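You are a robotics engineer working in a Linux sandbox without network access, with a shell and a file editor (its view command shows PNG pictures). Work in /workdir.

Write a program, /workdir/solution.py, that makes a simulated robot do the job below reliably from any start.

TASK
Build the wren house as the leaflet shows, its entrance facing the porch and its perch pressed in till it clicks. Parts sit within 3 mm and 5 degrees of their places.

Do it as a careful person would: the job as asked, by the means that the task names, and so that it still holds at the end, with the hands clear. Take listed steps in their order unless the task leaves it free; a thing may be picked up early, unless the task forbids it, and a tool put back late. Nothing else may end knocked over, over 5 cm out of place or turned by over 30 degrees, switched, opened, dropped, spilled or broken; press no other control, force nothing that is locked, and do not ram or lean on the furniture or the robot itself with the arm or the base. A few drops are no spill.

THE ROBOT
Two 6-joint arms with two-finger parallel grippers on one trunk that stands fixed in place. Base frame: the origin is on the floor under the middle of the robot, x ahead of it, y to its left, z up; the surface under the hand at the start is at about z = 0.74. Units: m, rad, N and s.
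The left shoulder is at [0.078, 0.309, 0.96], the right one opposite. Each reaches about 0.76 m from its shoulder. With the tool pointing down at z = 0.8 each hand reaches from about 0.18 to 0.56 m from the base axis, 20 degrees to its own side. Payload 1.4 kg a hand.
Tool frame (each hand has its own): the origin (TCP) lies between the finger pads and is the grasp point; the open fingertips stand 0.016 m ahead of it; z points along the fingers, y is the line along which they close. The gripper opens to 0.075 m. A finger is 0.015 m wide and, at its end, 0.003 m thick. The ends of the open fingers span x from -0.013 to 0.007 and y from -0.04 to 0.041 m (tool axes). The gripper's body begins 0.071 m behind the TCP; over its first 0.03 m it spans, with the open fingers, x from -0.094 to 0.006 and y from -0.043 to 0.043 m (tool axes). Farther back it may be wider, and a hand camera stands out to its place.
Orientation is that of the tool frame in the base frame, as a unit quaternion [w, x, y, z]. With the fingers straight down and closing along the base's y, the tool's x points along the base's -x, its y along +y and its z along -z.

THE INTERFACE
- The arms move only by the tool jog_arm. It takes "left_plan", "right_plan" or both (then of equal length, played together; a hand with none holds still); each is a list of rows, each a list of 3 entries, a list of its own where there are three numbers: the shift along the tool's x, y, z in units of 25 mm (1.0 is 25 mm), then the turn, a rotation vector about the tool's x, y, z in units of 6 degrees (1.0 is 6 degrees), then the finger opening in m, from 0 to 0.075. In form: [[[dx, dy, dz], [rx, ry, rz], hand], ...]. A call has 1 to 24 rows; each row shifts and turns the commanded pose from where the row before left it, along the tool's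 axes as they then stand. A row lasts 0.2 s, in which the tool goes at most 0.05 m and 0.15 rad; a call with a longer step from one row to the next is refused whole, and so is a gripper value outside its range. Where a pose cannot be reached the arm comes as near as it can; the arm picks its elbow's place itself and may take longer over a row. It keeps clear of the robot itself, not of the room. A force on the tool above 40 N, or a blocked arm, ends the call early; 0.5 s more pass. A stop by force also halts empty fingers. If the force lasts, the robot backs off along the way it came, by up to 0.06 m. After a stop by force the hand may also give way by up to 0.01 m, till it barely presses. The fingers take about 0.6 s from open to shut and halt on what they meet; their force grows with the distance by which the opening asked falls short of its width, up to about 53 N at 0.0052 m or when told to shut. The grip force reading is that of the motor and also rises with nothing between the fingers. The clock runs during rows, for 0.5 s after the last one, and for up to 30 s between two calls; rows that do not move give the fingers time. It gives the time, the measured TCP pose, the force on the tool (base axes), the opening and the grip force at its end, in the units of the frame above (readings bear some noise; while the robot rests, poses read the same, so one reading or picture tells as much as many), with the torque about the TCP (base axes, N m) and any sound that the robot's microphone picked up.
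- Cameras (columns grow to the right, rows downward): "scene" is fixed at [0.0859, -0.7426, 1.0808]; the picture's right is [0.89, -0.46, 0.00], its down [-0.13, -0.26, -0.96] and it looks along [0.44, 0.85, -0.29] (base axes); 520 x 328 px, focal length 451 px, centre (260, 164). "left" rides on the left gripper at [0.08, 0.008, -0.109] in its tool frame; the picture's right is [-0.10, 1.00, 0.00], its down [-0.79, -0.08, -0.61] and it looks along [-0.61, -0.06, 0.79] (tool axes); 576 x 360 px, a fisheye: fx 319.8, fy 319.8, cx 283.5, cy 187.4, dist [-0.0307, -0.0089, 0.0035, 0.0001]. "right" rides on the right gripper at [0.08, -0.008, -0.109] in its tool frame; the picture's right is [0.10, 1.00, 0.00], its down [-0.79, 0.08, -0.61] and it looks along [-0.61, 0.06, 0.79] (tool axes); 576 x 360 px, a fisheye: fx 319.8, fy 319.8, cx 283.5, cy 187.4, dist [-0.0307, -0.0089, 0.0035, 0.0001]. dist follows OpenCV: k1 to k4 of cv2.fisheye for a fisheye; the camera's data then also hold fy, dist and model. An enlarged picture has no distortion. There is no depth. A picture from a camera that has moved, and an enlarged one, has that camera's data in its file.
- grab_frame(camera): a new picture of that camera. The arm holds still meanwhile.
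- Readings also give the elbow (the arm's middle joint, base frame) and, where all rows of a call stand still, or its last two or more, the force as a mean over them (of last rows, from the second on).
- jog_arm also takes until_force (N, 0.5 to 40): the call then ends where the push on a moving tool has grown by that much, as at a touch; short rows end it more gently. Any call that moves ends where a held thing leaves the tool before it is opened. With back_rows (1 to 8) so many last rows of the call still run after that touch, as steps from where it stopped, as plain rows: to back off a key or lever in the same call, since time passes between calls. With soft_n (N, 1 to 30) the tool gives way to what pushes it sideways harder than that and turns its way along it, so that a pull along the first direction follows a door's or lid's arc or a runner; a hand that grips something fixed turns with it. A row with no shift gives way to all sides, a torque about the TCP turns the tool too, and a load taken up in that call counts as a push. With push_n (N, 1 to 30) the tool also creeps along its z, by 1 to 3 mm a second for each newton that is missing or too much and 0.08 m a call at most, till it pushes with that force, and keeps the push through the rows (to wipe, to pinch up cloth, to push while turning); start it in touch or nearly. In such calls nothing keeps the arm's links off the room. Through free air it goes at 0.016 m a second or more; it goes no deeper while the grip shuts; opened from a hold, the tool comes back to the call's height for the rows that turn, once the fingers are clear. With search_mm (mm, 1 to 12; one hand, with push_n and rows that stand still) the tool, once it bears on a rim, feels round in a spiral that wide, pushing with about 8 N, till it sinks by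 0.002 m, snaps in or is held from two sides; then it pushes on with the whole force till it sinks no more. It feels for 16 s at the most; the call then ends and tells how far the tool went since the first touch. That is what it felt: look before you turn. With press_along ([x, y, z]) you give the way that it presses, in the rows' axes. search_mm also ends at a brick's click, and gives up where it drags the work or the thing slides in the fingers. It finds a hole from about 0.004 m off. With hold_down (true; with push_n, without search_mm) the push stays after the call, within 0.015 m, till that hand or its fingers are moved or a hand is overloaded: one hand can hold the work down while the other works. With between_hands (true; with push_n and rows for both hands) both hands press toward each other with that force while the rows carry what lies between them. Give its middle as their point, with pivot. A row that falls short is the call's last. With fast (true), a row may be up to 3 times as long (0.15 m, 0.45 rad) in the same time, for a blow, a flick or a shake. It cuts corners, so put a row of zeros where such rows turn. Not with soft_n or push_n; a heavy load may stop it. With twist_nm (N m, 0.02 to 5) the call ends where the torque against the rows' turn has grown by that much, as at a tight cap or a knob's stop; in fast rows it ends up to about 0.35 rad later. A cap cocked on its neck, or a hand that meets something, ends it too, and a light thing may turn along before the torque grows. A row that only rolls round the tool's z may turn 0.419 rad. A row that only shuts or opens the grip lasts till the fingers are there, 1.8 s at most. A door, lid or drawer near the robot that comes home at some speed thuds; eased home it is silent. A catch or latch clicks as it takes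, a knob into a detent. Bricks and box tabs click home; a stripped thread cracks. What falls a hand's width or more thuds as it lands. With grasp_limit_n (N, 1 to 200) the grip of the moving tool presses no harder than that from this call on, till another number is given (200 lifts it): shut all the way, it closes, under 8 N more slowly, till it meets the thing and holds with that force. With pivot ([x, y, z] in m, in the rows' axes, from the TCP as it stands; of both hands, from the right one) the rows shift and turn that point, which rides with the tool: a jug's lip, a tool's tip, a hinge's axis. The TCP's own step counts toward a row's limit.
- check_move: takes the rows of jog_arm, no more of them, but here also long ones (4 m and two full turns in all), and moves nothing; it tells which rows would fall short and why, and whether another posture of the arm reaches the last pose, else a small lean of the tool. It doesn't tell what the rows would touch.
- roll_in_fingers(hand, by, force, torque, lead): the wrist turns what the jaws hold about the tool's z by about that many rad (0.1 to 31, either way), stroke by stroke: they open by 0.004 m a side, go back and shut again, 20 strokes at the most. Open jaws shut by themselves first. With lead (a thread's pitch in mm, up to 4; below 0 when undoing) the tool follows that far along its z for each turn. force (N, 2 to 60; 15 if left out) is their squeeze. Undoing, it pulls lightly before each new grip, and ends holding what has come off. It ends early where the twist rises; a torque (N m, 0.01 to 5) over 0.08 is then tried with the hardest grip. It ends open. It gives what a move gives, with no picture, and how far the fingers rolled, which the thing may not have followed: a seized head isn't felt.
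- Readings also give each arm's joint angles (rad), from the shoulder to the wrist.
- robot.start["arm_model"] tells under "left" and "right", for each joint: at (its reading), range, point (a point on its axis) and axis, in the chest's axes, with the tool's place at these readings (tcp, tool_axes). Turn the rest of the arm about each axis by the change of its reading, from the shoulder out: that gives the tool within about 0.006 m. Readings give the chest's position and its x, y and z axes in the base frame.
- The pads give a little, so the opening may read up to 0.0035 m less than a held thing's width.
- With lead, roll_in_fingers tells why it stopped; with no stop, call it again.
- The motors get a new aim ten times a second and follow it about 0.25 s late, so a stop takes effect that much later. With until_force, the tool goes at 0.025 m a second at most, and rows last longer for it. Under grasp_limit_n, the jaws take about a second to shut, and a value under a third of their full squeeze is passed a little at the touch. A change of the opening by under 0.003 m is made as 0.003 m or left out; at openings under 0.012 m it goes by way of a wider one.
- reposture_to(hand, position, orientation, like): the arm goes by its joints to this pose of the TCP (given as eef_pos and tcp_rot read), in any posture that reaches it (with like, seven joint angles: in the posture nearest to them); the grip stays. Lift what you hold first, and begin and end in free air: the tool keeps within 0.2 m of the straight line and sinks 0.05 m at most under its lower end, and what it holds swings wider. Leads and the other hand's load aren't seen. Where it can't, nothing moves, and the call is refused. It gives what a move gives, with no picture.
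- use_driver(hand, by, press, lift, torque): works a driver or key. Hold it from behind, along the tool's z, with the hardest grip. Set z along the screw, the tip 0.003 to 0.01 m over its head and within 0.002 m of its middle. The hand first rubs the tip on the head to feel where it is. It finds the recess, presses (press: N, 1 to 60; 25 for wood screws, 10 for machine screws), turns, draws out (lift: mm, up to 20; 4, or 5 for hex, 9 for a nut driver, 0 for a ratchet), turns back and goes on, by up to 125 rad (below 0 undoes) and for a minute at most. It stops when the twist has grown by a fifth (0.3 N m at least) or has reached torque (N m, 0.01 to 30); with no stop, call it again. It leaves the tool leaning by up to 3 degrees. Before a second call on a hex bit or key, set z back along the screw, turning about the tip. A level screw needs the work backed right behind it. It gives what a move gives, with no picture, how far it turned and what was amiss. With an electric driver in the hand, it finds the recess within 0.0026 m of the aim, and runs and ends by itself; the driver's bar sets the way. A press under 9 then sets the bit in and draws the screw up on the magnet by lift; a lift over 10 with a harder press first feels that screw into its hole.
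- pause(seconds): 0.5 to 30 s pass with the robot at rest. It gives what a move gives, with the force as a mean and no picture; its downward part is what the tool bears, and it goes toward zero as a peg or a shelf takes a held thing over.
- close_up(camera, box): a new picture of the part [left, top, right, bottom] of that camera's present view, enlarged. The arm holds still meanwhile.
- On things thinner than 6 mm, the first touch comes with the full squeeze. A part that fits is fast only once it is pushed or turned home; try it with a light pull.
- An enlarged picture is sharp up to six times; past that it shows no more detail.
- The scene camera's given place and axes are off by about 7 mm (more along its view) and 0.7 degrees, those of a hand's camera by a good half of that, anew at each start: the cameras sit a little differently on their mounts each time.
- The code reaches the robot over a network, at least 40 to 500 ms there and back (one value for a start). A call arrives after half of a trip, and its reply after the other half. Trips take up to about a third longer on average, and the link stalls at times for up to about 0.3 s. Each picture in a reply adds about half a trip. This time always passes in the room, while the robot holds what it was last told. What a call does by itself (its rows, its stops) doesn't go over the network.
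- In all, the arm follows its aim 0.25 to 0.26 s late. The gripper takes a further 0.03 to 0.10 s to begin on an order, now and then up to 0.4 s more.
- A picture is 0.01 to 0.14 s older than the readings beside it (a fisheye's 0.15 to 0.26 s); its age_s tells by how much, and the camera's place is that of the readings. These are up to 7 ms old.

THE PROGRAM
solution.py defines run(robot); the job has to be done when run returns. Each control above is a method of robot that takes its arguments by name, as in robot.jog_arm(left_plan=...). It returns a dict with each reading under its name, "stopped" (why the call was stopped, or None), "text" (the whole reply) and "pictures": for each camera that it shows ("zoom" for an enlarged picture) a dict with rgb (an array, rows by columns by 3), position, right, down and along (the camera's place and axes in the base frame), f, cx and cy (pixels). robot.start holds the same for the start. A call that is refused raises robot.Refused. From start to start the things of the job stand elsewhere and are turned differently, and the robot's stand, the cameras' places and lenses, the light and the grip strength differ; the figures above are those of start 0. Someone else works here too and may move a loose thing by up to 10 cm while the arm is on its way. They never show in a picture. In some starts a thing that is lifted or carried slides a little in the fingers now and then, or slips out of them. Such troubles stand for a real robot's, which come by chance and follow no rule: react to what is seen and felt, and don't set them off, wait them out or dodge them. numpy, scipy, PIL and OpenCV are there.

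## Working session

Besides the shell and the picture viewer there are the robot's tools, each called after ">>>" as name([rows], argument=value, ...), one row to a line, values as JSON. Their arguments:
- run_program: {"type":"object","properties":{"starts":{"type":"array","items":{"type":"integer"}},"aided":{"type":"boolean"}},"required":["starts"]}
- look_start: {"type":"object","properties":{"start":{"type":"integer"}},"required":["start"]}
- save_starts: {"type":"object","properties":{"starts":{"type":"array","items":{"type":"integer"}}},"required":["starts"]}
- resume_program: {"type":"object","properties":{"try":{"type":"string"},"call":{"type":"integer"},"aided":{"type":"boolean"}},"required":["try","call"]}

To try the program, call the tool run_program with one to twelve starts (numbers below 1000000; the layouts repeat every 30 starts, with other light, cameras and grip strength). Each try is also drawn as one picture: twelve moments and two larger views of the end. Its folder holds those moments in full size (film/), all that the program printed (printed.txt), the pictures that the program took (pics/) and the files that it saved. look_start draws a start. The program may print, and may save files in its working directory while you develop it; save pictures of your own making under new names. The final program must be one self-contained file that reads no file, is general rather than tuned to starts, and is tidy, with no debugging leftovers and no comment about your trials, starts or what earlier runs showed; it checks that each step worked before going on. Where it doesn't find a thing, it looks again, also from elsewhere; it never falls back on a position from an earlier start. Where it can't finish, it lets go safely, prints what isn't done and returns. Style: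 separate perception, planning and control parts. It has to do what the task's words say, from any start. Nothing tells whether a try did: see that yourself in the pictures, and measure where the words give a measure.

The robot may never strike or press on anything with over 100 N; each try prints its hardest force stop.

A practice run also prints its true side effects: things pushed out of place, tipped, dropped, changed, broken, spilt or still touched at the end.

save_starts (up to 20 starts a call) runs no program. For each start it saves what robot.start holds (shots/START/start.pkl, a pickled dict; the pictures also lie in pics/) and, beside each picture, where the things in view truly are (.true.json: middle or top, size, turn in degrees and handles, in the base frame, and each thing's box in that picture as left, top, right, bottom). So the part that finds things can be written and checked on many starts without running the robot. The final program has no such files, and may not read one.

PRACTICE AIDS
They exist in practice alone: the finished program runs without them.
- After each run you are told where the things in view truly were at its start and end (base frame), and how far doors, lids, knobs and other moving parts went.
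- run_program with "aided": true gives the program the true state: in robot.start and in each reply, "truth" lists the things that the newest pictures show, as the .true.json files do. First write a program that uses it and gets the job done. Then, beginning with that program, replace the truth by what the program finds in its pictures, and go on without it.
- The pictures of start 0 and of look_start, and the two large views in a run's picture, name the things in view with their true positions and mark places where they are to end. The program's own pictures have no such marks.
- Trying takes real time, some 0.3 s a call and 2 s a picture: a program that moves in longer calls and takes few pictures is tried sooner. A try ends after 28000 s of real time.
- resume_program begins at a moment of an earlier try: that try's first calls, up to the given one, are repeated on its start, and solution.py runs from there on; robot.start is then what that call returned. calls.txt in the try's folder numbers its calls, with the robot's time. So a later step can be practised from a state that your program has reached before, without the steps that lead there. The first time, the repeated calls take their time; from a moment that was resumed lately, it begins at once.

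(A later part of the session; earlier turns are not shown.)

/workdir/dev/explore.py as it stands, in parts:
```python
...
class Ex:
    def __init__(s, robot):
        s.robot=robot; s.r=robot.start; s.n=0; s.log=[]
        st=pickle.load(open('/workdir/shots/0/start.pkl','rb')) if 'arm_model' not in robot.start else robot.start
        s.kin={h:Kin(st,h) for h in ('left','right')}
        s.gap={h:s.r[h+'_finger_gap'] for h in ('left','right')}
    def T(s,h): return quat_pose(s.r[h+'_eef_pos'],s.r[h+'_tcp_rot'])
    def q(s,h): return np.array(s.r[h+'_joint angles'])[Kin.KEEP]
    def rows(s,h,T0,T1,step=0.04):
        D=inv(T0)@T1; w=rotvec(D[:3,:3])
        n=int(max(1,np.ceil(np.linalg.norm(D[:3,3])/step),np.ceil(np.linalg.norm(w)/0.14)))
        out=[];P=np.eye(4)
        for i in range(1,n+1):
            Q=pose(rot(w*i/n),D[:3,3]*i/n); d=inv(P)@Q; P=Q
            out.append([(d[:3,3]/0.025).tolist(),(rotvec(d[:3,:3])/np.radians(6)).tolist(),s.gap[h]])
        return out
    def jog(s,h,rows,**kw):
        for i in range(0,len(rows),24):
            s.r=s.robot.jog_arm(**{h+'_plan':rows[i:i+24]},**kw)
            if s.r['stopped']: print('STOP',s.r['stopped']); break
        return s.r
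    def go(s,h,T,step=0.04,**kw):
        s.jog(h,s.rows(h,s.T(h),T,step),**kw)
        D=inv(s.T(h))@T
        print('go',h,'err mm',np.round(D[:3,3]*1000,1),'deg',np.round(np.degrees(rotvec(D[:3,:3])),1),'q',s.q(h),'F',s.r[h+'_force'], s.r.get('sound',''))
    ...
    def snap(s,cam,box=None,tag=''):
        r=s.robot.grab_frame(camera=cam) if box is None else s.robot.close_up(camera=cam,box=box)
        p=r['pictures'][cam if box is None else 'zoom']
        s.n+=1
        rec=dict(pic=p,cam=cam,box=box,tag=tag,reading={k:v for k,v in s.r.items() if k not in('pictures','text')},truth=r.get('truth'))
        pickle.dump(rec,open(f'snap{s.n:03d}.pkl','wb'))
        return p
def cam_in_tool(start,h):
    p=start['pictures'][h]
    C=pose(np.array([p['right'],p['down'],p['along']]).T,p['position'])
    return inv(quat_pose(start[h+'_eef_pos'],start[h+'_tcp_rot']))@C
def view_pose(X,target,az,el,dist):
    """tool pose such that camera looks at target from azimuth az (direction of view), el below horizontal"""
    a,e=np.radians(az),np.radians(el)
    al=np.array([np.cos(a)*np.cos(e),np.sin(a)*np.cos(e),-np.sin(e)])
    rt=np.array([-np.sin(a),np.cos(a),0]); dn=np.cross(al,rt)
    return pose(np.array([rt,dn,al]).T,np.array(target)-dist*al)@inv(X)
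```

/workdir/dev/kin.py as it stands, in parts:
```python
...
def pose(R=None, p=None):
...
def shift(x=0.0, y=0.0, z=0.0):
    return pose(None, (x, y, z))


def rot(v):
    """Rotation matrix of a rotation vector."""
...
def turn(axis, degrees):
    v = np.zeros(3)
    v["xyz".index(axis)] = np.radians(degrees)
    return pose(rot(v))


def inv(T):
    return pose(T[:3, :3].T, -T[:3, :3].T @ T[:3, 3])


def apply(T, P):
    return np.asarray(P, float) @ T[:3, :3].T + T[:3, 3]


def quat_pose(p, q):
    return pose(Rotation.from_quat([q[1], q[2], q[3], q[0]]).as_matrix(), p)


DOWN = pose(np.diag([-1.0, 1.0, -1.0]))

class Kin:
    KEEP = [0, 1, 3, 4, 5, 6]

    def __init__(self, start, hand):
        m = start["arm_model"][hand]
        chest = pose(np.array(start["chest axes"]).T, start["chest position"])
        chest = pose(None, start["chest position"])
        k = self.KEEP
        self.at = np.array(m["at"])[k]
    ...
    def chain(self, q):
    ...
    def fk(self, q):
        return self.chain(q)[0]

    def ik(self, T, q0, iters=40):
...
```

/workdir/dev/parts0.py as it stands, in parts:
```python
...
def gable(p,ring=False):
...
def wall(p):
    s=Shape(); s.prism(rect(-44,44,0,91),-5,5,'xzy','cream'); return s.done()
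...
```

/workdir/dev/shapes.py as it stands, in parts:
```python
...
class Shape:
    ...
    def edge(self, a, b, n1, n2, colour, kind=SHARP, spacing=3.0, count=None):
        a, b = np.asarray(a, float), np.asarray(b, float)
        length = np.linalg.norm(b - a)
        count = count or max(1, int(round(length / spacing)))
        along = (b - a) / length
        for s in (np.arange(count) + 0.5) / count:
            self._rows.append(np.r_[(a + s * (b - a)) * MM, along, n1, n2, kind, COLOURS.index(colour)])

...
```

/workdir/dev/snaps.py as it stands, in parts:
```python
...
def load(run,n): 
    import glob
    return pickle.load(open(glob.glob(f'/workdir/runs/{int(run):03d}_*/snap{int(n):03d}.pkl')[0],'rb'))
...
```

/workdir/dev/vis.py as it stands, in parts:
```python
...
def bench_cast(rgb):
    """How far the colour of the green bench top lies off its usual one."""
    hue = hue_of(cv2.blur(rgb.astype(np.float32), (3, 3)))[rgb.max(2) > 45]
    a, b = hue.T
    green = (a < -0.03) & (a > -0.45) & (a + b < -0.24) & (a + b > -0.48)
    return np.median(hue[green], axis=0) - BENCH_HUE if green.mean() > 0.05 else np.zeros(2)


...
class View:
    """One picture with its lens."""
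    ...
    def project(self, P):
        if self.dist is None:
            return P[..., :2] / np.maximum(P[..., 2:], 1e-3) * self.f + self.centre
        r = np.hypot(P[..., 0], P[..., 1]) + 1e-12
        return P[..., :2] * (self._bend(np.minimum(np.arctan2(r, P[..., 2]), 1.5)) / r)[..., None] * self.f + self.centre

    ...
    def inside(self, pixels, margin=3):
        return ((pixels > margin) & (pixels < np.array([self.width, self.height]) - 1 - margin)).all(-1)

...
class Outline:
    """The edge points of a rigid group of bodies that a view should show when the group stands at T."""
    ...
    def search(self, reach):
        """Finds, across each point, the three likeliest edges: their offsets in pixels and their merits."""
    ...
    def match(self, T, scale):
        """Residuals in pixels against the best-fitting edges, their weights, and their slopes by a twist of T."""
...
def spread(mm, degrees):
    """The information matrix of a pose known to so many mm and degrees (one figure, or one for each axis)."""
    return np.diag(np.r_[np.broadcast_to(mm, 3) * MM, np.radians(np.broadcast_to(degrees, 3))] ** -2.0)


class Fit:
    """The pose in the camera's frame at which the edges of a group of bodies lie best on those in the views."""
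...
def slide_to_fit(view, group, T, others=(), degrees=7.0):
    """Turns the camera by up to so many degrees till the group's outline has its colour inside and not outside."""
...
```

View /tmp/m.png

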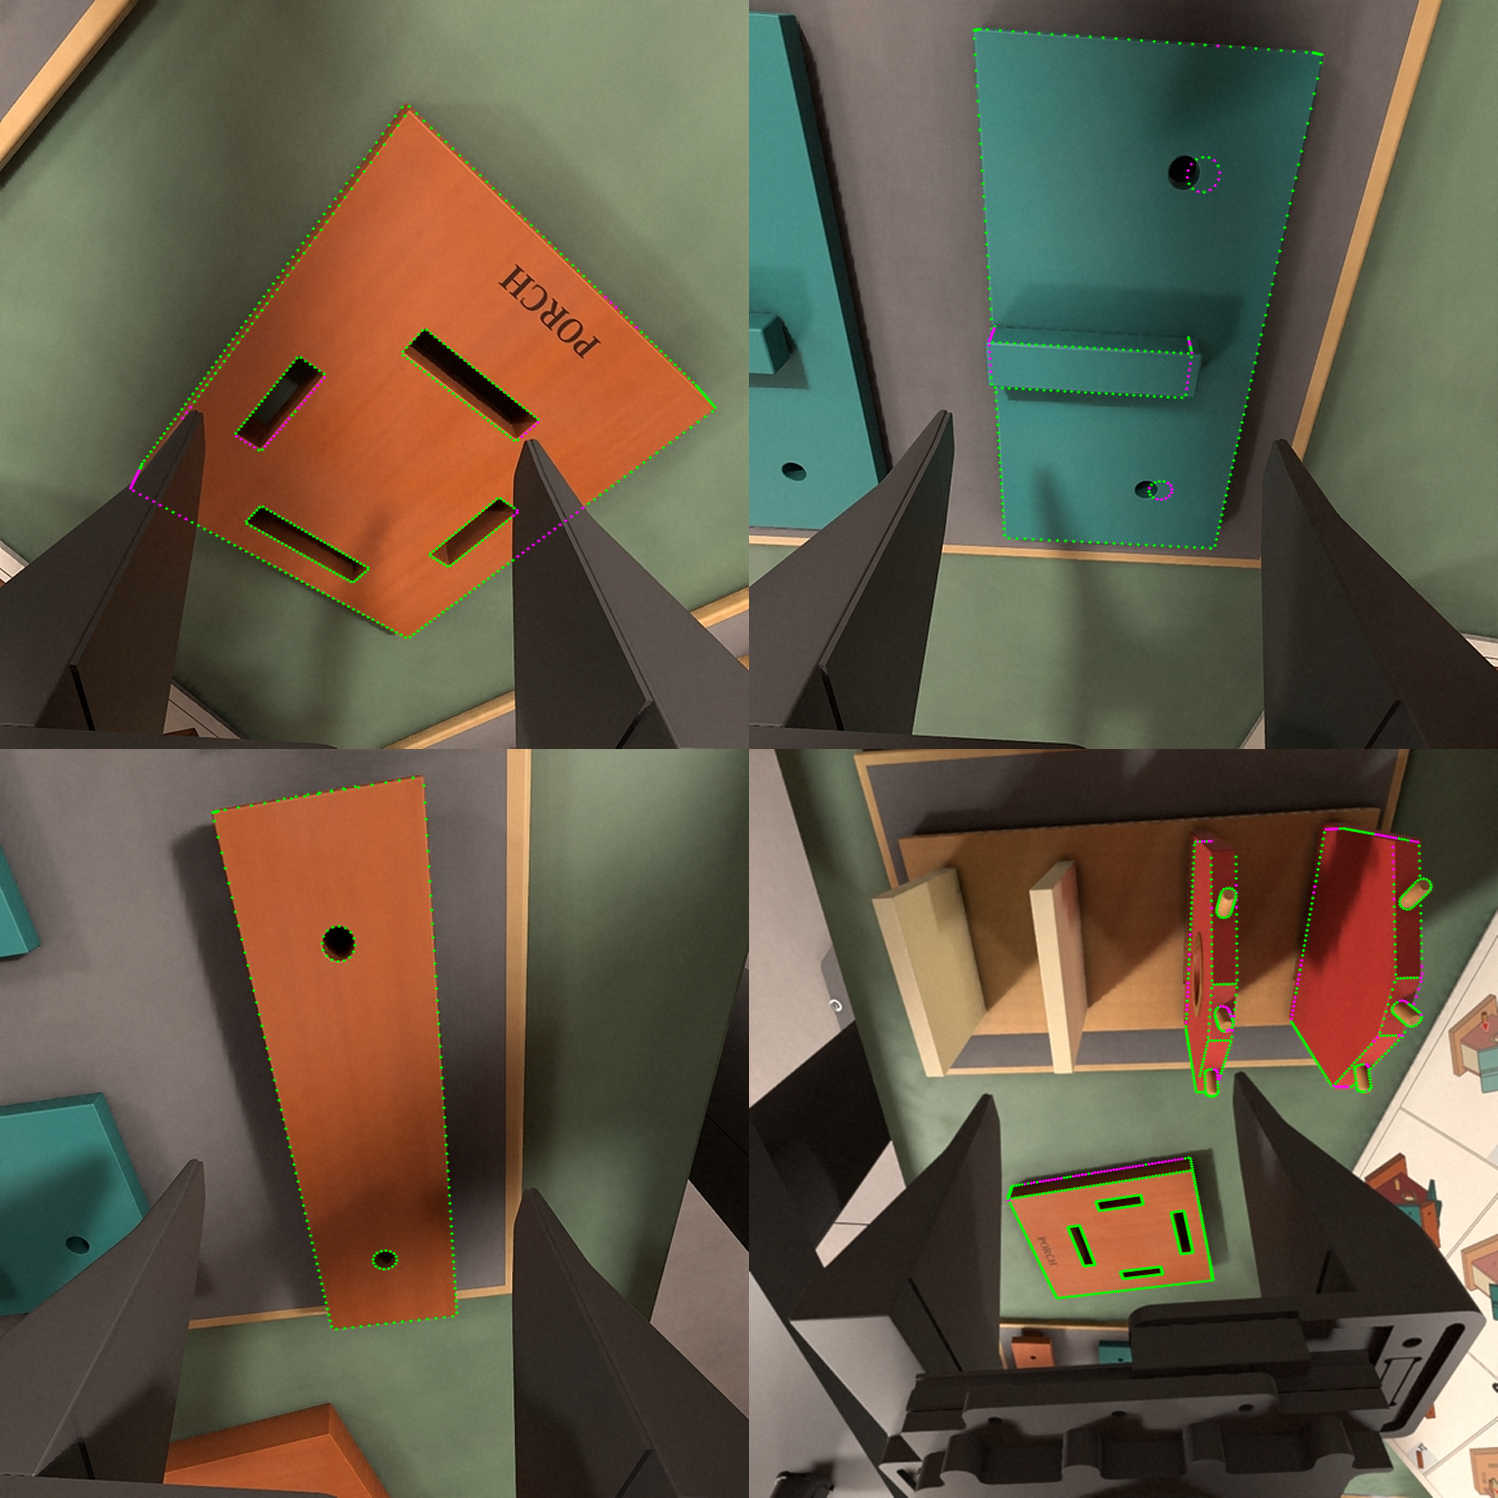

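```bash
cd /workdir; cat > solution.py <<'EOF'
import sys; sys.path.insert(0,'/workdir/dev')
from explore import *
def run(robot):
    e=Ex(robot); rng=np.random.default_rng(1)
    tr={}
    for t in robot.start['truth']: tr[t['name']]=np.array(t['centre'])
    pickle.dump({k:v for k,v in robot.start.items()},open('start.pkl','wb'))
    def D(x,y,z,yaw=0,pitch=0): return shift(x,y,z)@turn('z',yaw)@DOWN@turn('y',pitch)
    def jointgo(h,q1):
        q0=e.q(h); n=int(np.ceil(np.abs(q1-q0).max()/0.09))+1; rows=[]; P=e.kin[h].fk(q0)
        for i in range(1,n+1):
            Q=e.kin[h].fk(q0+(q1-q0)*i/n); rows+=e.rows(h,P,Q); P=Q
        e.jog(h,rows)
    def safe(h,q):
        T=e.kin[h].fk(q); P=apply(T,[[0,0.04,0.016],[0,-0.04,0.016],[-0.094,0.06,-0.07],[-0.094,-0.06,-0.07],[0.1,0,-0.109]])
        lx=tr['slotted wall board'][0]+0.19
        return (P[:,2]>np.where(P[:,1]>tr['slotted wall board'][1]-0.1,0.93,0.83)).all() and (P[:,0]<lx+np.maximum(0,P[:,2]-0.74)*0.5-0.03).all() and (P[:,0]>0.2).all()
    park={'left':D(0.22,0.5,1.0,30),'right':D(0.22,-0.5,1.0,-30)}
    for h in park: e.go(h,park[h])
    for h,sg in (('left',1),('right',-1)):
        X=cam_in_tool(robot.start,h)
        for name,n in (('wren house floor',16),('entrance gable' if h=='left' else 'perch',5)):
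            k=0
            for trial in range(3000):
                if k>=n: break
                T=view_pose(X,tr[name],rng.uniform(-150,150),rng.uniform(35,85),rng.uniform(0.17,0.33) if name!='perch' else rng.uniform(0.15,0.22))
                C=T@X@turn('z',rng.uniform(-40,40))@turn('x',-12); T=C@inv(X)
                q,err=e.kin[h].ik(T,e.q(h))
                if err>0 or np.minimum(q-e.kin[h].lo,e.kin[h].hi-q).min()<0.06: continue
                if not all(safe(h,e.q(h)+(q-e.q(h))*s) for s in np.linspace(0.1,1,10)): continue
                jointgo(h,q); k+=1
                e.snap(h,[138,0,438,300] if name!='perch' else [220,50,350,180],name)
                if k%5==0: e.snap(h,None,name)
        q,_=e.kin[h].ik(park[h],e.q(h))
        T=e.T(h); e.go(h,shift(0,0,max(0,0.96-T[2,3]))@T); jointgo(h,q)
EOF
```

```text
(no output)
```

>>> run_program(starts=[2,4,17,9], aided=true)

```text
start 2: the program crashed; ended at 0 s after 1 calls; force stops 0; side effects: none; picture: runs/008_start2/film.png
truly, at the start (base frame, m): wren house floor middle [0.368, 0.057, 0.749], turned 31.0 degrees; plain gable middle [0.448, 0.349, 0.828], turned -82.0 degrees; entrance gable middle [0.379, 0.34, 0.828], turned -82.0 degrees; wren house wall middle [0.305, 0.329, 0.803], turned -82.0 degrees; roof panel middle [0.374, -0.161, 0.759], turned 82.0 degrees; wren house wall middle [0.235, 0.319, 0.803], turned -82.0 degrees; roof panel middle [0.409, -0.286, 0.759], turned -106.0 degrees; ridge beam middle [0.244, -0.185, 0.758], turned -1.0 degrees; perch middle [0.237, -0.3, 0.776], turned 89.0 degrees; roof parts board middle [0.343, -0.222, 0.751], turned -91.0 degrees; slotted wall board middle [0.339, 0.334, 0.752], turned -82.0 degrees
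truly, at the end (base frame, m): wren house floor middle [0.368, 0.057, 0.749], turned 31.0 degrees; plain gable middle [0.448, 0.349, 0.828], turned -82.0 degrees; entrance gable middle [0.379, 0.34, 0.828], turned -82.0 degrees; wren house wall middle [0.305, 0.329, 0.803], turned -82.0 degrees; roof panel middle [0.374, -0.161, 0.759], turned 82.0 degrees; wren house wall middle [0.235, 0.319, 0.803], turned -82.0 degrees; roof panel middle [0.409, -0.286, 0.759], turned -106.0 degrees; ridge beam middle [0.244, -0.185, 0.758], turned -1.0 degrees; perch middle [0.237, -0.3, 0.776], turned 89.0 degrees; roof parts board middle [0.343, -0.222, 0.751], turned -91.0 degrees; slotted wall board middle [0.339, 0.334, 0.752], turned -82.0 degrees
Traceback (most recent call last):
  File "solution.py", line 19, in run
    for h in park: e.go(h,park[h])
                   ~~~~^^^^^^^^^^^
  File "/workdir/dev/explore.py", line 25, in go
    s.jog(h,s.rows(h,s.T(h),T,step),**kw)
    ~~~~~^^^^^^^^^^^^^^^^^^^^^^^^^^^^^^^^
  File "/workdir/dev/explore.py", line 21, in jog
    s.r=s.robot.jog_arm(**{h+'_plan':rows[i:i+24]},**kw)
        ~~~~~~~~~~~~~~~^^^^^^^^^^^^^^^^^^^^^^^^^^^^^^^^^
Refused: 0.0751 is not a number from 0 to 0.075

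start 4: the program ran to its end; ended at 44 s after 6 calls; force stops 0; side effects: none; picture: runs/008_start4/film.png
truly, at the start (base frame, m): wren house floor middle [0.37, 0.094, 0.749], turned 137.0 degrees; plain gable middle [0.447, 0.341, 0.828], turned -97.0 degrees; entrance gable middle [0.377, 0.35, 0.828], turned -97.0 degrees; wren house wall middle [0.303, 0.359, 0.803], turned -97.0 degrees; roof panel middle [0.397, -0.111, 0.759], turned -90.0 degrees; wren house wall middle [0.233, 0.368, 0.803], turned -97.0 degrees; roof panel middle [0.383, -0.263, 0.759], turned -5.0 degrees; ridge beam middle [0.242, -0.135, 0.758], turned 0.0 degrees; perch middle [0.267, -0.264, 0.755], turned -23.0 degrees; slotted wall board middle [0.338, 0.355, 0.752], turned -97.0 degrees; roof parts board middle [0.342, -0.17, 0.751], turned -90.0 degrees
truly, at the end (base frame, m): wren house floor middle [0.37, 0.094, 0.749], turned 137.0 degrees; plain gable middle [0.447, 0.341, 0.828], turned -97.0 degrees; entrance gable middle [0.377, 0.35, 0.828], turned -97.0 degrees; wren house wall middle [0.303, 0.359, 0.803], turned -97.0 degrees; roof panel middle [0.397, -0.111, 0.759], turned -90.0 degrees; wren house wall middle [0.233, 0.368, 0.803], turned -97.0 degrees; roof panel middle [0.383, -0.263, 0.759], turned -5.0 degrees; ridge beam middle [0.242, -0.135, 0.758], turned 0.0 degrees; perch middle [0.267, -0.264, 0.755], turned -23.0 degrees; slotted wall board middle [0.338, 0.355, 0.752], turned -97.0 degrees; roof parts board middle [0.342, -0.17, 0.751], turned -90.0 degrees
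go left err mm [0.6 1.2 1.1] deg [ 0.3  0.1 -0.3] q [-0.834  0.096  1.641  1.401  1.576 -0.316] F [-1.4, -1.6, -1.3] 
go right err mm [ 0.5  1.2 -0.6] deg [-0.1 -0.2 -0.1] q [-0.845  0.105  1.637  1.401  1.573 -0.321] F [-1.6, 0.6, -1.1] 
go left err mm [ 0.3 -0.1  0.1] deg [-0.   0.1  0. ] q [-0.834  0.096  1.639  1.401  1.576 -0.316] F [-0.2, -0.2, -0.8] 
go right err mm [0.4 0.2 0.3] deg [0. 0. 0.] q [-0.845  0.106  1.635  1.401  1.571 -0.321] F [-0.5, 0.8, 0.1]

start 17: the program ran to its end; ended at 47 s after 6 calls; force stops 0; side effects: none; picture: runs/008_start17/film.png
truly, at the start (base frame, m): wren house floor middle [0.408, 0.097, 0.749], turned 44.0 degrees; plain gable middle [0.448, 0.344, 0.828], turned -91.0 degrees; entrance gable middle [0.378, 0.345, 0.828], turned -91.0 degrees; wren house wall middle [0.303, 0.346, 0.803], turned -91.0 degrees; roof panel middle [0.4, -0.117, 0.759], turned -168.0 degrees; wren house wall middle [0.233, 0.347, 0.803], turned -91.0 degrees; roof panel middle [0.303, -0.322, 0.759], turned 151.0 degrees; ridge beam middle [0.232, -0.131, 0.758], turned -3.0 degrees; perch middle [0.297, -0.138, 0.755], turned 1.0 degrees; roof parts board middle [0.338, -0.216, 0.751], turned -91.0 degrees; slotted wall board middle [0.338, 0.345, 0.752], turned -91.0 degrees; wren house leaflet middle [0.669, 0.08, 0.873], turned -86.0 degrees
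truly, at the end (base frame, m): wren house floor middle [0.408, 0.097, 0.749], turned 44.0 degrees; plain gable middle [0.448, 0.344, 0.828], turned -91.0 degrees; entrance gable middle [0.378, 0.345, 0.828], turned -91.0 degrees; wren house wall middle [0.303, 0.346, 0.803], turned -91.0 degrees; roof panel middle [0.4, -0.117, 0.759], turned -168.0 degrees; wren house wall middle [0.233, 0.347, 0.803], turned -91.0 degrees; roof panel middle [0.303, -0.322, 0.759], turned 151.0 degrees; ridge beam middle [0.232, -0.131, 0.758], turned -3.0 degrees; perch middle [0.297, -0.138, 0.755], turned 1.0 degrees; slotted wall board middle [0.338, 0.345, 0.752], turned -91.0 degrees; roof parts board middle [0.338, -0.216, 0.751], turned -91.0 degrees
go left err mm [-1.3  1.2  0.5] deg [ 0.3 -0.1  0.3] q [-0.838  0.091  1.649  1.4    1.576 -0.311] F [-0.4, -1.5, -2.1] 
go right err mm [-2.7 -0.8  0.9] deg [-0.2 -0.2 -0.1] q [-0.841  0.091  1.648  1.405  1.574 -0.316] F [-1.8, 0.9, -1.4] 
go left err mm [ 0.1 -0.   0.1] deg [-0.1 -0.  -0.1] q [-0.84   0.094  1.644  1.4    1.576 -0.312] F [-1.1, -0.7, -0.1] 
go right err mm [ 0.2  0.3 -0.3] deg [ 0.1 -0.   0. ] q [-0.843  0.093  1.646  1.405  1.574 -0.316] F [1.1, -0.3, -0.3]

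start 9: the program ran to its end; ended at 40 s after 6 calls; force stops 0; side effects: none; picture: runs/008_start9/film.png
truly, at the start (base frame, m): wren house floor middle [0.285, -0.022, 0.749], turned 66.0 degrees; plain gable middle [0.447, 0.227, 0.828], turned -95.0 degrees; entrance gable middle [0.377, 0.233, 0.828], turned -95.0 degrees; wren house wall middle [0.303, 0.239, 0.803], turned -95.0 degrees; roof panel middle [0.422, -0.237, 0.759], turned 90.0 degrees; wren house wall middle [0.233, 0.245, 0.803], turned -95.0 degrees; roof panel middle [0.44, -0.387, 0.759], turned -118.0 degrees; ridge beam middle [0.238, -0.269, 0.758], turned -3.0 degrees; perch middle [0.328, -0.413, 0.755], turned -122.0 degrees; roof parts board middle [0.336, -0.309, 0.751], turned -93.0 degrees; slotted wall board middle [0.337, 0.236, 0.752], turned -95.0 degrees; wren house leaflet middle [0.657, -0.078, 0.873], turned -90.0 degrees
truly, at the end (base frame, m): wren house floor middle [0.285, -0.022, 0.749], turned 66.0 degrees; plain gable middle [0.447, 0.227, 0.828], turned -95.0 degrees; entrance gable middle [0.377, 0.233, 0.828], turned -95.0 degrees; wren house wall middle [0.303, 0.239, 0.803], turned -95.0 degrees; roof panel middle [0.422, -0.237, 0.759], turned 90.0 degrees; wren house wall middle [0.233, 0.245, 0.803], turned -95.0 degrees; roof panel middle [0.44, -0.387, 0.759], turned -118.0 degrees; ridge beam middle [0.238, -0.269, 0.758], turned -3.0 degrees; perch middle [0.328, -0.413, 0.755], turned -122.0 degrees; roof parts board middle [0.336, -0.309, 0.751], turned -93.0 degrees; slotted wall board middle [0.337, 0.236, 0.752], turned -95.0 degrees
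go left err mm [-0.3  0.3  1. ] deg [ 0.3 -0.2 -0.2] q [-0.838  0.098  1.641  1.403  1.576 -0.318] F [-0.7, 0.0, -1.3] 
go right err mm [ 2.3  0.3 -1.3] deg [-0.3  0.1 -0.3] q [-0.838  0.103  1.644  1.391  1.576 -0.311] F [-1.4, 1.9, -1.4] 
go left err mm [0.1 0.  0.1] deg [0. 0. 0.] q [-0.836  0.098  1.641  1.403  1.576 -0.316] F [0.4, 0.1, 0.1] 
go right err mm [-0.  -0.  -0.1] deg [0. 0. 0.] q [-0.84   0.103  1.641  1.391  1.576 -0.312] F [-0.6, 1.0, -0.8]
```

```bash
cd /workdir/runs; for d in 008* 009* 010* 011*; do ls -l --time-style=full-iso $d/start.pkl $d/printed.txt | awk '{print $7,$9}'; ls $d/snap* | wc -l; done
```

```text
14:35:17.737631116 008_start17/printed.txt
14:33:40.609709926 008_start17/start.pkl
0
14:33:42.281627089 008_start2/printed.txt
14:33:42.258053955 008_start2/start.pkl
0
14:35:10.005664377 008_start4/printed.txt
14:33:34.659035470 008_start4/start.pkl
0
14:35:09.011102966 008_start9/printed.txt
14:33:41.099191146 008_start9/start.pkl
0
0
0
0ls: cannot access '008_start17/snap*': No such file or directory
ls: cannot access '008_start2/snap*': No such file or directory
ls: cannot access '008_start4/snap*': No such file or directory
ls: cannot access '008_start9/snap*': No such file or directory
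ls: cannot access '009*/start.pkl': No such file or directory
ls: cannot access '009*/printed.txt': No such file or directory
ls: cannot access '009*/snap*': No such file or directory
ls: cannot access '010*/start.pkl': No such file or directory
ls: cannot access '010*/printed.txt': No such file or directory
ls: cannot access '010*/snap*': No such file or directory
ls: cannot access '011*/start.pkl': No such file or directory
ls: cannot access '011*/printed.txt': No such file or directory
ls: cannot access '011*/snap*': No such file or directory
```

```bash
cd /workdir/dev; python3 - <<'EOF'
import pickle; from kin import *
np.set_printoptions(precision=4,suppress=True,linewidth=200)
for i in (0,5):
  s=pickle.load(open(f'/workdir/shots/{i}/start.pkl','rb'))
  for h in ('left','right'):
    k=Kin(s,h); T,p,a=k.chain(np.array([0,0,np.pi/2,np.pi/2,np.pi/2,0])); print(h); print(np.c_[p,a]); print(T[:3])
EOF
```

```text
left
[[ 0.0601  0.3001  0.9191  0.      0.     -1.    ]
 [ 0.0801  0.3001  0.96   -0.0001  1.      0.    ]
 [ 0.0801  0.3     1.224  -0.0001  1.      0.    ]
 [ 0.3251  0.3001  1.2839 -0.0001  1.     -0.    ]
 [ 0.3647  0.3001  1.2099  1.      0.0001  0.    ]
 [ 0.3251  0.3001  1.1747  0.     -0.0001  1.    ]]
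[[-1.     -0.      0.      0.2811]
 [-0.      1.      0.0001  0.3001]
 [-0.      0.0001 -1.      1.0437]]
right
[[ 0.0601 -0.2999  0.9191  0.      0.      1.    ]
 [ 0.0801 -0.2998  0.96   -0.0001  1.      0.    ]
 [ 0.0802 -0.2999  1.224  -0.0001  1.     -0.    ]
 [ 0.3251 -0.2998  1.284  -0.0001  1.     -0.    ]
 [ 0.3646 -0.2999  1.21   -1.     -0.0001 -0.0001]
 [ 0.3251 -0.2999  1.1747  0.     -0.     -1.    ]]
[[-1.     -0.0002 -0.      0.2811]
 [-0.0002  1.      0.     -0.2999]
 [ 0.      0.     -1.      1.0437]]
left
[[ 0.06    0.2999  0.919   0.      0.     -1.    ]
 [ 0.08    0.2999  0.9599 -0.      1.      0.    ]
 [ 0.08    0.2999  1.2239 -0.      1.     -0.    ]
 [ 0.325   0.2999  1.2839 -0.      1.     -0.    ]
 [ 0.3645  0.2998  1.21    1.      0.     -0.    ]
 [ 0.325   0.2998  1.1746  0.     -0.      1.    ]]
[[-1.     -0.     -0.      0.281 ]
 [-0.      1.      0.      0.2999]
 [ 0.      0.     -1.      1.0437]]
right
[[ 0.06   -0.3001  0.919   0.      0.      1.    ]
 [ 0.08   -0.3001  0.9599  0.      1.      0.    ]
 [ 0.08   -0.3001  1.2239  0.      1.      0.    ]
 [ 0.325  -0.3     1.2839  0.      1.      0.    ]
 [ 0.3645 -0.3001  1.2099 -1.      0.      0.0001]
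 [ 0.325  -0.3001  1.1746 -0.0001 -0.0001 -1.    ]]
[[-1.     -0.     -0.0001  0.281 ]
 [-0.      1.     -0.0001 -0.3001]
 [ 0.0001 -0.0001 -1.      1.0435]]
```

```bash
cd /workdir/dev; python3 - <<'EOF'
s=open('kin.py').read()
s=s[:s.index('class Kin:')]+'''def spin(axis, angles):
    """Rotation matrices about the axis 0, 1 or 2, for an array of angles."""
    c, s = np.cos(angles), np.sin(angles)
    i, j = (axis + 1) % 3, (axis + 2) % 3
    R = np.zeros(np.shape(angles) + (3, 3))
    R[..., axis, axis], R[..., i, i], R[..., j, j], R[..., j, i], R[..., i, j] = 1, c, c, s, -s
    return R


class Kin:
    """Closed-form kinematics of one arm (a yaw, three pitches, a swing and a roll), for arrays of poses or angles."""

    JOINTS = [0, 1, 3, 4, 5, 6]
    SQUARE = np.array([0, 0, np.pi / 2, np.pi / 2, np.pi / 2, 0])

    def __init__(self, start, hand):
        model = start["arm_model"][hand]
        at, points, axes = (np.array(model[key])[self.JOINTS] for key in ("at", "point", "axis"))
        self.lo, self.hi = np.array(model["range"])[self.JOINTS].T
        T = pose(None, start["chest position"])
        for i, change in enumerate(self.SQUARE - at):
            R = rot(axes[i] / np.linalg.norm(axes[i]) * change)
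            T, points[i], axes[i] = T @ pose(R, points[i] - R @ points[i]), apply(T, points[i]), T[:3, :3] @ axes[i]
        self.sign = np.sign([axes[0, 2], 1, 1, 1, -axes[4, 0], -axes[5, 2]])
        self.base = np.array([points[0, 0], points[0, 1], points[1, 2]])
        self.offset = points[1, 0] - points[0, 0]
        self.upper = points[2, 2] - points[1, 2]
        self.fore = (points[3] - points[2]) * [1, 0, 1]
        self.drop = points[3, 2] - points[4, 2]
        self.reach = DOWN[:3, :3] @ (apply(T, model["tcp"]) - [points[5, 0], points[5, 1], points[4, 2]]) * [1, 0, 1]

    def joints(self, q):
        """The tool's pose, and the places of the shoulder, the elbow and the two wrist joints."""
        a = (np.asarray(q) - self.SQUARE) * self.sign
        yaw = spin(2, a[..., 0])
        links = [yaw @ spin(1, a[..., 1:k].sum(-1)) for k in (2, 3, 4)]
        points = [self.base + self.offset * yaw[..., 0]]
        for R, link in zip(links, ([0, 0, self.upper], self.fore, [0, 0, -self.drop])):
            points.append(points[-1] + R @ np.asarray(link, float))
        T = np.zeros(a.shape[:-1] + (4, 4))
        T[..., :3, :3] = links[2] @ spin(0, -a[..., 4]) @ spin(2, -a[..., 5]) @ DOWN[:3, :3]
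        T[..., :3, 3], T[..., 3, 3] = points[-1] + T[..., :3, :3] @ self.reach, 1
        return T, np.stack(points, -2)

    def fk(self, q):
        return self.joints(q)[0]

    def ik(self, T):
        """Joint angles, and how far (rad) they stay inside their ranges: below 0 where the pose is out of reach."""
        wrist = T[..., :3, 3] - T[..., :3, :3] @ self.reach - self.base
        yaw = np.arctan2(wrist[..., 1], wrist[..., 0])
        R = spin(2, -yaw) @ T[..., :3, :3] @ DOWN[:3, :3]
        pitch = np.arctan2(R[..., 0, 2], R[..., 2, 2])
        swing = np.arcsin(np.clip(R[..., 1, 2], -1, 1))
        roll = -np.arctan2(R[..., 1, 0], R[..., 1, 1])
        r = np.hypot(wrist[..., 0], wrist[..., 1]) - self.offset + self.drop * np.sin(pitch)
        z = wrist[..., 2] + self.drop * np.cos(pitch)
        fore, chord = np.linalg.norm(self.fore), np.hypot(r, z)
        bend = (chord ** 2 - self.upper ** 2 - fore ** 2) / (2 * self.upper * fore)
        elbow = np.arccos(np.clip(bend, -1, 1))
        shoulder = np.arctan2(r, z) - np.arctan2(fore * np.sin(elbow), self.upper + fore * np.cos(elbow))
        elbow = elbow - np.arctan2(self.fore[0], self.fore[2])
        q = np.stack([yaw, shoulder, elbow, pitch - shoulder - elbow, swing, roll], -1) * self.sign + self.SQUARE
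        return q, np.minimum(np.minimum(q - self.lo, self.hi - q).min(-1), 2 * (1 - bend))
'''
open('kin.py','w').write(s)
s=open('explore.py').read().replace('Kin.KEEP','Kin.JOINTS').replace("s.r[h+'_finger_gap'] for","min(0.075,s.r[h+'_finger_gap']) for")
open('explore.py','w').write(s)
s=open('../solution.py').read()
s=s.replace("q,err=e.kin[h].ik(T,e.q(h))","q,m=e.kin[h].ik(T)").replace("if err>0 or np.minimum(q-e.kin[h].lo,e.kin[h].hi-q).min()<0.06","if m<0.06").replace("ik(park[h],e.q(h))","ik(park[h])").replace("(P[:,0]>0.2).all()","((P[:,0]>0.2)|(P[:,2]>0.96)).all()").replace("range(3000)","range(8000)")
open('../solution.py','w').write(s)
EOF
python3 - <<'EOF'
import pickle,sys; sys.path.insert(0,'/workdir/dev'); from kin import *
np.set_printoptions(precision=4,suppress=True,linewidth=200)
for i in (0,5):
  s=pickle.load(open(f'/workdir/shots/{i}/start.pkl','rb'))
  for h in ('left','right'):
    k=Kin(s,h); T=quat_pose(s[h+'_eef_pos'],s[h+'_tcp_rot']); print(k.ik(T),s[h+'_joint angles'],k.reach,k.drop)
    q=np.random.uniform(k.lo*0.5+k.SQUARE*0.5,k.hi*0.5+k.SQUARE*0.5,(5,6)); print(np.abs(k.ik(k.fk(q))[0]-q).max(1))
EOF
```

```text
(array([-0.4901,  0.0842,  1.8234,  1.2365,  1.5789, -0.4841]), np.float64(0.29936525822570803)) [-0.49, 0.086, 0.0, 1.824, 1.236, 1.578, -0.487] [ 0.044  -0.      0.1662] 0.07399669971242528
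[0. 0. 0. 0. 0.]
(array([0.4367, 0.1066, 1.5247, 1.5068, 1.568 , 0.4307]), np.float64(0.029105262396291964)) [0.436, 0.105, 0.0, 1.527, 1.506, 1.566, 0.431] [ 0.044  -0.      0.1663] 0.07405229755836995
[0. 0. 0. 0. 0.]
(array([0.7052, 0.1723, 1.5012, 1.467 , 1.5665, 0.6992]), np.float64(0.06888832110043719)) [0.707, 0.171, 0.0, 1.501, 1.466, 1.567, 0.702] [0.044  0.     0.1663] 0.07395544294560952
[0. 0. 0. 0. 0.]
(array([ 0.0015,  0.0796,  1.6123,  1.4477,  1.5748, -0.0045]), np.float64(0.08817856742392727)) [0.0, 0.079, 0.0, 1.613, 1.447, 1.574, -0.005] [0.044  0.     0.1663] 0.07398291651572464
[0. 0. 0. 0. 0.]
```

>>> run_program(starts=[2,4,17,9], aided=true)

```text
start 2: the program ran to its end; ended at 159 s after 102 calls; force stops 0; side effects: none; picture: runs/009_start2/film.png
truly, at the start (base frame, m): wren house floor middle [0.368, 0.057, 0.749], turned 31.0 degrees; plain gable middle [0.448, 0.349, 0.828], turned -82.0 degrees; entrance gable middle [0.379, 0.34, 0.828], turned -82.0 degrees; wren house wall middle [0.305, 0.329, 0.803], turned -82.0 degrees; roof panel middle [0.374, -0.161, 0.759], turned 82.0 degrees; wren house wall middle [0.235, 0.319, 0.803], turned -82.0 degrees; roof panel middle [0.409, -0.286, 0.759], turned -106.0 degrees; ridge beam middle [0.244, -0.185, 0.758], turned -1.0 degrees; perch middle [0.237, -0.3, 0.776], turned 89.0 degrees; roof parts board middle [0.343, -0.222, 0.751], turned -91.0 degrees; slotted wall board middle [0.339, 0.334, 0.752], turned -82.0 degrees
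truly, at the end (base frame, m): wren house floor middle [0.368, 0.057, 0.749], turned 31.0 degrees; plain gable middle [0.448, 0.349, 0.828], turned -82.0 degrees; entrance gable middle [0.379, 0.34, 0.828], turned -82.0 degrees; wren house wall middle [0.305, 0.329, 0.803], turned -82.0 degrees; roof panel middle [0.374, -0.161, 0.759], turned 82.0 degrees; wren house wall middle [0.235, 0.319, 0.803], turned -82.0 degrees; roof panel middle [0.409, -0.286, 0.759], turned -106.0 degrees; ridge beam middle [0.244, -0.185, 0.758], turned -1.0 degrees; perch middle [0.237, -0.3, 0.776], turned 89.0 degrees; slotted wall board middle [0.339, 0.334, 0.752], turned -82.0 degrees; roof parts board middle [0.343, -0.222, 0.751], turned -91.0 degrees
go left err mm [ 1.1  0.1 -0.7] deg [ 0.1 -0.1 -0.6] q [-0.838  0.101  1.642  1.398  1.574 -0.323] F [-0.6, -1.1, -0.9] 
go right err mm [-1.3 -1.4 -1.4] deg [-0.2  0.1 -0.2] q [-0.84   0.089  1.658  1.391  1.573 -0.312] F [-1.1, 1.1, 0.0] 
go left err mm [ 0.2  1.2 -0.2] deg [-0.3 -0.   0. ] q [0.077 0.079 1.803 1.204 1.782 1.264] F [-1.9, -0.2, -0.4] 
go right err mm [-0.6  2.1  0.1] deg [-0.1 -0.2 -0.3] q [ 0.272 -0.124  2.059  1.314  1.763 -0.063] F [-1.2, -0.2, -0.7]

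start 4: the program ran to its end; ended at 207 s after 96 calls; force stops 0; side effects: none; picture: runs/009_start4/film.png
truly, at the start (base frame, m): wren house floor middle [0.37, 0.094, 0.749], turned 137.0 degrees; plain gable middle [0.447, 0.341, 0.828], turned -97.0 degrees; entrance gable middle [0.377, 0.35, 0.828], turned -97.0 degrees; wren house wall middle [0.303, 0.359, 0.803], turned -97.0 degrees; roof panel middle [0.397, -0.111, 0.759], turned -90.0 degrees; wren house wall middle [0.233, 0.368, 0.803], turned -97.0 degrees; roof panel middle [0.383, -0.263, 0.759], turned -5.0 degrees; ridge beam middle [0.242, -0.135, 0.758], turned 0.0 degrees; perch middle [0.267, -0.264, 0.755], turned -23.0 degrees; slotted wall board middle [0.338, 0.355, 0.752], turned -97.0 degrees; roof parts board middle [0.342, -0.17, 0.751], turned -90.0 degrees
truly, at the end (base frame, m): wren house floor middle [0.37, 0.094, 0.749], turned 137.0 degrees; plain gable middle [0.447, 0.341, 0.828], turned -97.0 degrees; entrance gable middle [0.377, 0.35, 0.828], turned -97.0 degrees; wren house wall middle [0.303, 0.359, 0.803], turned -97.0 degrees; roof panel middle [0.397, -0.111, 0.759], turned -90.0 degrees; wren house wall middle [0.233, 0.368, 0.803], turned -97.0 degrees; roof panel middle [0.383, -0.263, 0.759], turned -5.0 degrees; ridge beam middle [0.242, -0.135, 0.758], turned 0.0 degrees; perch middle [0.267, -0.264, 0.755], turned -23.0 degrees; slotted wall board middle [0.338, 0.355, 0.752], turned -97.0 degrees; roof parts board middle [0.342, -0.17, 0.751], turned -90.0 degrees
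go left err mm [0.6 1.2 1.1] deg [ 0.3  0.1 -0.3] q [-0.834  0.096  1.641  1.401  1.576 -0.316] F [-1.4, -1.6, -1.3] 
go right err mm [ 0.5  1.2 -0.6] deg [-0.1 -0.2 -0.1] q [-0.845  0.105  1.637  1.401  1.573 -0.321] F [-1.6, 0.6, -1.1] 
go left err mm [ 0.  -0.2 -0.1] deg [0. 0. 0.] q [-0.216  0.342  1.478  1.44   1.529  1.321] F [0.3, 0.0, 0.1] 
go right err mm [ 0.3  1.4 -1.1] deg [-0.2 -0.   0.3] q [ 0.777  0.654  1.035  1.274  1.412 -1.646] F [-2.3, -2.2, -1.0]

start 17: the program ran to its end; ended at 202 s after 91 calls; force stops 0; side effects: none; picture: runs/009_start17/film.png
truly, at the start (base frame, m): wren house floor middle [0.408, 0.097, 0.749], turned 44.0 degrees; plain gable middle [0.448, 0.344, 0.828], turned -91.0 degrees; entrance gable middle [0.378, 0.345, 0.828], turned -91.0 degrees; wren house wall middle [0.303, 0.346, 0.803], turned -91.0 degrees; roof panel middle [0.4, -0.117, 0.759], turned -168.0 degrees; wren house wall middle [0.233, 0.347, 0.803], turned -91.0 degrees; roof panel middle [0.303, -0.322, 0.759], turned 151.0 degrees; ridge beam middle [0.232, -0.131, 0.758], turned -3.0 degrees; perch middle [0.297, -0.138, 0.755], turned 1.0 degrees; roof parts board middle [0.338, -0.216, 0.751], turned -91.0 degrees; slotted wall board middle [0.338, 0.345, 0.752], turned -91.0 degrees; wren house leaflet middle [0.669, 0.08, 0.873], turned -86.0 degrees
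truly, at the end (base frame, m): wren house floor middle [0.408, 0.097, 0.749], turned 44.0 degrees; plain gable middle [0.448, 0.344, 0.828], turned -91.0 degrees; entrance gable middle [0.378, 0.345, 0.828], turned -91.0 degrees; wren house wall middle [0.303, 0.346, 0.803], turned -91.0 degrees; roof panel middle [0.4, -0.117, 0.759], turned -168.0 degrees; wren house wall middle [0.233, 0.347, 0.803], turned -91.0 degrees; roof panel middle [0.303, -0.322, 0.759], turned 151.0 degrees; ridge beam middle [0.232, -0.131, 0.758], turned -3.0 degrees; perch middle [0.297, -0.138, 0.755], turned 1.0 degrees; slotted wall board middle [0.338, 0.345, 0.752], turned -91.0 degrees; roof parts board middle [0.338, -0.216, 0.751], turned -91.0 degrees
go left err mm [-1.3  1.2  0.5] deg [ 0.3 -0.1  0.3] q [-0.838  0.091  1.649  1.4    1.576 -0.311] F [-0.4, -1.5, -2.1] 
go right err mm [-2.7 -0.8  0.9] deg [-0.2 -0.2 -0.1] q [-0.841  0.091  1.648  1.405  1.574 -0.316] F [-1.8, 0.9, -1.4] 
go left err mm [-0.1 -0.1  0.2] deg [0. 0. 0.] q [-0.133  0.161  1.625  1.356  1.573  1.121] F [-1.7, -0.3, -1.2] 
go right err mm [ -1.9   3.2 -19. ] deg [ 0.2 -0.1  0.1] q [0.981 0.991 0.508 1.541 1.728 1.967] F [-2.4, -2.9, -1.0]

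start 9: the program ran to its end; ended at 197 s after 95 calls; force stops 0; side effects: none; picture: runs/009_start9/film.png
truly, at the start (base frame, m): wren house floor middle [0.285, -0.022, 0.749], turned 66.0 degrees; plain gable middle [0.447, 0.227, 0.828], turned -95.0 degrees; entrance gable middle [0.377, 0.233, 0.828], turned -95.0 degrees; wren house wall middle [0.303, 0.239, 0.803], turned -95.0 degrees; roof panel middle [0.422, -0.237, 0.759], turned 90.0 degrees; wren house wall middle [0.233, 0.245, 0.803], turned -95.0 degrees; roof panel middle [0.44, -0.387, 0.759], turned -118.0 degrees; ridge beam middle [0.238, -0.269, 0.758], turned -3.0 degrees; perch middle [0.328, -0.413, 0.755], turned -122.0 degrees; roof parts board middle [0.336, -0.309, 0.751], turned -93.0 degrees; slotted wall board middle [0.337, 0.236, 0.752], turned -95.0 degrees; wren house leaflet middle [0.657, -0.078, 0.873], turned -90.0 degrees
truly, at the end (base frame, m): wren house floor middle [0.285, -0.022, 0.749], turned 66.0 degrees; plain gable middle [0.447, 0.227, 0.828], turned -95.0 degrees; entrance gable middle [0.377, 0.233, 0.828], turned -95.0 degrees; wren house wall middle [0.303, 0.239, 0.803], turned -95.0 degrees; roof panel middle [0.422, -0.237, 0.759], turned 90.0 degrees; wren house wall middle [0.233, 0.245, 0.803], turned -95.0 degrees; roof panel middle [0.44, -0.387, 0.759], turned -118.0 degrees; ridge beam middle [0.238, -0.269, 0.758], turned -3.0 degrees; perch middle [0.328, -0.413, 0.755], turned -122.0 degrees; roof parts board middle [0.336, -0.309, 0.751], turned -93.0 degrees; slotted wall board middle [0.337, 0.236, 0.752], turned -95.0 degrees
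go left err mm [0.4 0.8 1. ] deg [ 0.1 -0.1  0.1] q [-0.838  0.099  1.639  1.405  1.574 -0.312] F [-1.5, -0.8, -1.5] 
go right err mm [ 2.6 -0.3 -1.6] deg [-0.4  0.2  0.1] q [-0.836  0.103  1.644  1.389  1.576 -0.314] F [-0.3, 1.0, -1.0] 
go left err mm [ 0.2  0.2 -0. ] deg [0. 0. 0.] q [0.222 0.171 1.614 1.344 1.581 1.459] F [-1.2, 0.0, -1.7] 
go right err mm [ 0.4  1.1 -2.8] deg [-0.2  0.  -0. ] q [ 0.82   0.51   1.29   1.428  1.504 -0.199] F [1.3, 0.1, -0.4]
```

```bash
cd /workdir/runs; for d in 009*; do ls -l --time-style=full-iso $d/start.pkl $d/printed.txt | awk '{print $7,$9}'; ls $d/snap* | wc -l; done
```

```text
14:43:06.125650871 009_start17/printed.txt
14:37:30.890713446 009_start17/start.pkl
44
14:42:42.286916154 009_start2/printed.txt
14:37:31.562339626 009_start2/start.pkl
50
14:43:08.797650984 009_start4/printed.txt
14:37:27.237014223 009_start4/start.pkl
44
14:43:15.305651259 009_start9/printed.txt
14:37:31.373636752 009_start9/start.pkl
44
```

```bash
cd /workdir/dev; cat > calib.py <<'EOF'
from vis import *; from parts0 import *; from draw import draw; import snaps, glob, pickle, sys
np.set_printoptions(precision=2,suppress=True,linewidth=200)
def W(c,yaw): return shift(*c)@turn('z',yaw)
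def truths(d):
    st=pickle.load(open(d+'/start.pkl','rb')); o={}
    for t in st['truth']: o.setdefault(t['name'],[]).append(t)
    return st,o
def pose_of(t):
    c=np.array(t['centre']); n=t['name']
    if n=='wren house floor': return W(c,t['yaw'])@shift(0,0.015,0.009)
    if 'gable' in n or 'wall' in n: return W((c[0],c[1],0.765),t['yaw'])
    if n=='roof panel': return W((c[0],c[1],0.749),t['yaw']+180)
    if n=='ridge beam': return W((c[0],c[1],0.749),t['yaw'])
def bundle(make,p,names,obs,iters=4,reach=4):
    """obs: list of [view,pose,others]"""
    p=dict(p)
    for it in range(iters):
        s=make(p); ds=[]
        for k in names:
            q=dict(p); q[k]+=0.003; s2=make(q)
            assert len(s2.points)==len(s.points),k
            ds.append((s2.points-s.points)/0.003)
        ds=np.array(ds); from scipy.spatial import cKDTree; tree=cKDTree(s.points)
        H=np.eye(len(names))*0.05; g=np.zeros(len(names)); tot=[]
        for ob in obs:
            v,T,others=ob; f=Fit([v],[(s,np.eye(4))],T,others,reaches=(6,3)); ob[1]=f.pose
            if f.share<0.5 or f.count<80: continue
            o=Outline(v,[(s,np.eye(4))],f.pose,others); R=reach*3 if it<2 else reach; o.search(R)
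            miss,w,J=o.match(f.pose,R/2.5); idx=tree.query(o.points)[1]
            Jp=np.einsum('ni,kni->nk',J[:,:3],ds[:,idx])
            A=(J.T*w)@J+spread(30,10); B=(J.T*w)@Jp; 
            H+=(Jp.T*w)@Jp-B.T@np.linalg.solve(A,B); g+=(Jp.T*w)@miss-B.T@np.linalg.solve(A,(J.T*w)@miss); tot.append((f.rms,f.share))
        d=np.linalg.solve(H,g)
        for k,x in zip(names,d): p[k]=round(p[k]+x,3)
    print({k:float(round(p[k],2)) for k in names},np.sqrt(np.diag(np.linalg.inv(H))),len(tot),np.mean(tot,0))
    return p
if __name__=='__main__':
    p=dict(P0); p.update(phx=11,b0=-39,b1=20)
    sets={'wren house floor':[], 'entrance gable':[], 'plain gable':[],'roof panel':[],'ridge beam':[]}
    mk={'wren house floor':floor,'entrance gable':lambda p:gable(p,True),'plain gable':gable,'roof panel':panel,'ridge beam':beam}
    sh={k:mk[k](p) for k in mk}; ws=wall(p)
    for d in glob.glob('/workdir/runs/009_*'):
        st,tr=truths(d)
        for fn in sorted(glob.glob(d+'/snap*.pkl')):
            r=pickle.load(open(fn,'rb'))
            if r['box'] is None: continue
            v=View(r['pic'],bench_cast(st['pictures'][r['cam']]['rgb']))
            for nm in sets:
                for t in tr.get(nm,[]):
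                    T=inv(v.given)@pose_of(t); g=[(sh[nm],np.eye(4))]
                    if T[2,3]<0.05 or np.linalg.norm(T[:3,3])>0.34 or not v.inside(v.project(apply(T,sh[nm].middle)),60): continue
                    T=slide_to_fit(v,g,T); f=Fit([v],g,T)
                    if f.share>0.6: sets[nm].append([v,f.pose,[]])
    print({k:len(v) for k,v in sets.items()})
    pickle.dump(sets,open('/tmp/sets.pkl','wb'))
    for nm,names in (('wren house floor',['fy0','gy','gl','sw','wx','wl']),('entrance gable',['slope','gh','flat','pr','px','pl','hx','hz','hr']),('plain gable',['slope','gh','flat','pr','px','pl']),('roof panel',['pt','b0','b1','bw','phx','phy','phr']),('ridge beam',['bt','bhy','bhr'])):
        try: bundle(mk[nm],p,names,sets[nm][:50])
        except AssertionError as e: print(nm,'count',e)
EOF
sed -i 's/count = count or max(1, int(round(length \/ spacing)))/count = count or max(1, int(length \/ spacing + 0.537))/' shapes.py
python3 calib.py
```

```text
{'wren house floor': 122, 'entrance gable': 8, 'plain gable': 1, 'roof panel': 0, 'ridge beam': 0}
{'fy0': -99.95, 'gy': 50.04, 'gl': 56.93, 'sw': 10.84, 'wx': 50.13, 'wl': 40.85} [0.01 0.01 0.04 0.01 0.01 0.04] 50 [0.21 0.96]
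{'slope': 35.11, 'gh': 94.55, 'flat': 12.0, 'pr': 2.88, 'px': 36.1, 'pl': 12.11, 'hx': 0.21, 'hz': 36.15, 'hr': 3.66} [0.14 0.16 0.08 0.03 0.07 0.1  0.19 0.28 0.15] 8 [0.36 0.91]
{'slope': 34.28, 'gh': 97.08, 'flat': 12.05, 'pr': 3.0, 'px': 36.02, 'pl': 12.11} [0.95 1.26 0.17 0.07 0.35 0.37] 1 [0.34 0.87]
{'pt': 9.0, 'b0': -39.0, 'b1': 20.0, 'bw': 14.0, 'phx': 11.0, 'phy': 50.0, 'phr': 4.0} [4.47 4.47 4.47 4.47 4.47 4.47 4.47] 0 nan
{'bt': 8.0, 'bhy': 50.0, 'bhr': 4.0} [4.47 4.47 4.47] 0 nan
numpy/_core/fromnumeric.py:3860: RuntimeWarning: Mean of empty slice.
  return _methods._mean(a, axis=axis, dtype=dtype,
numpy/_core/_methods.py:144: RuntimeWarning: invalid value encountered in scalar divide
  ret = ret.dtype.type(ret / rcount)
```

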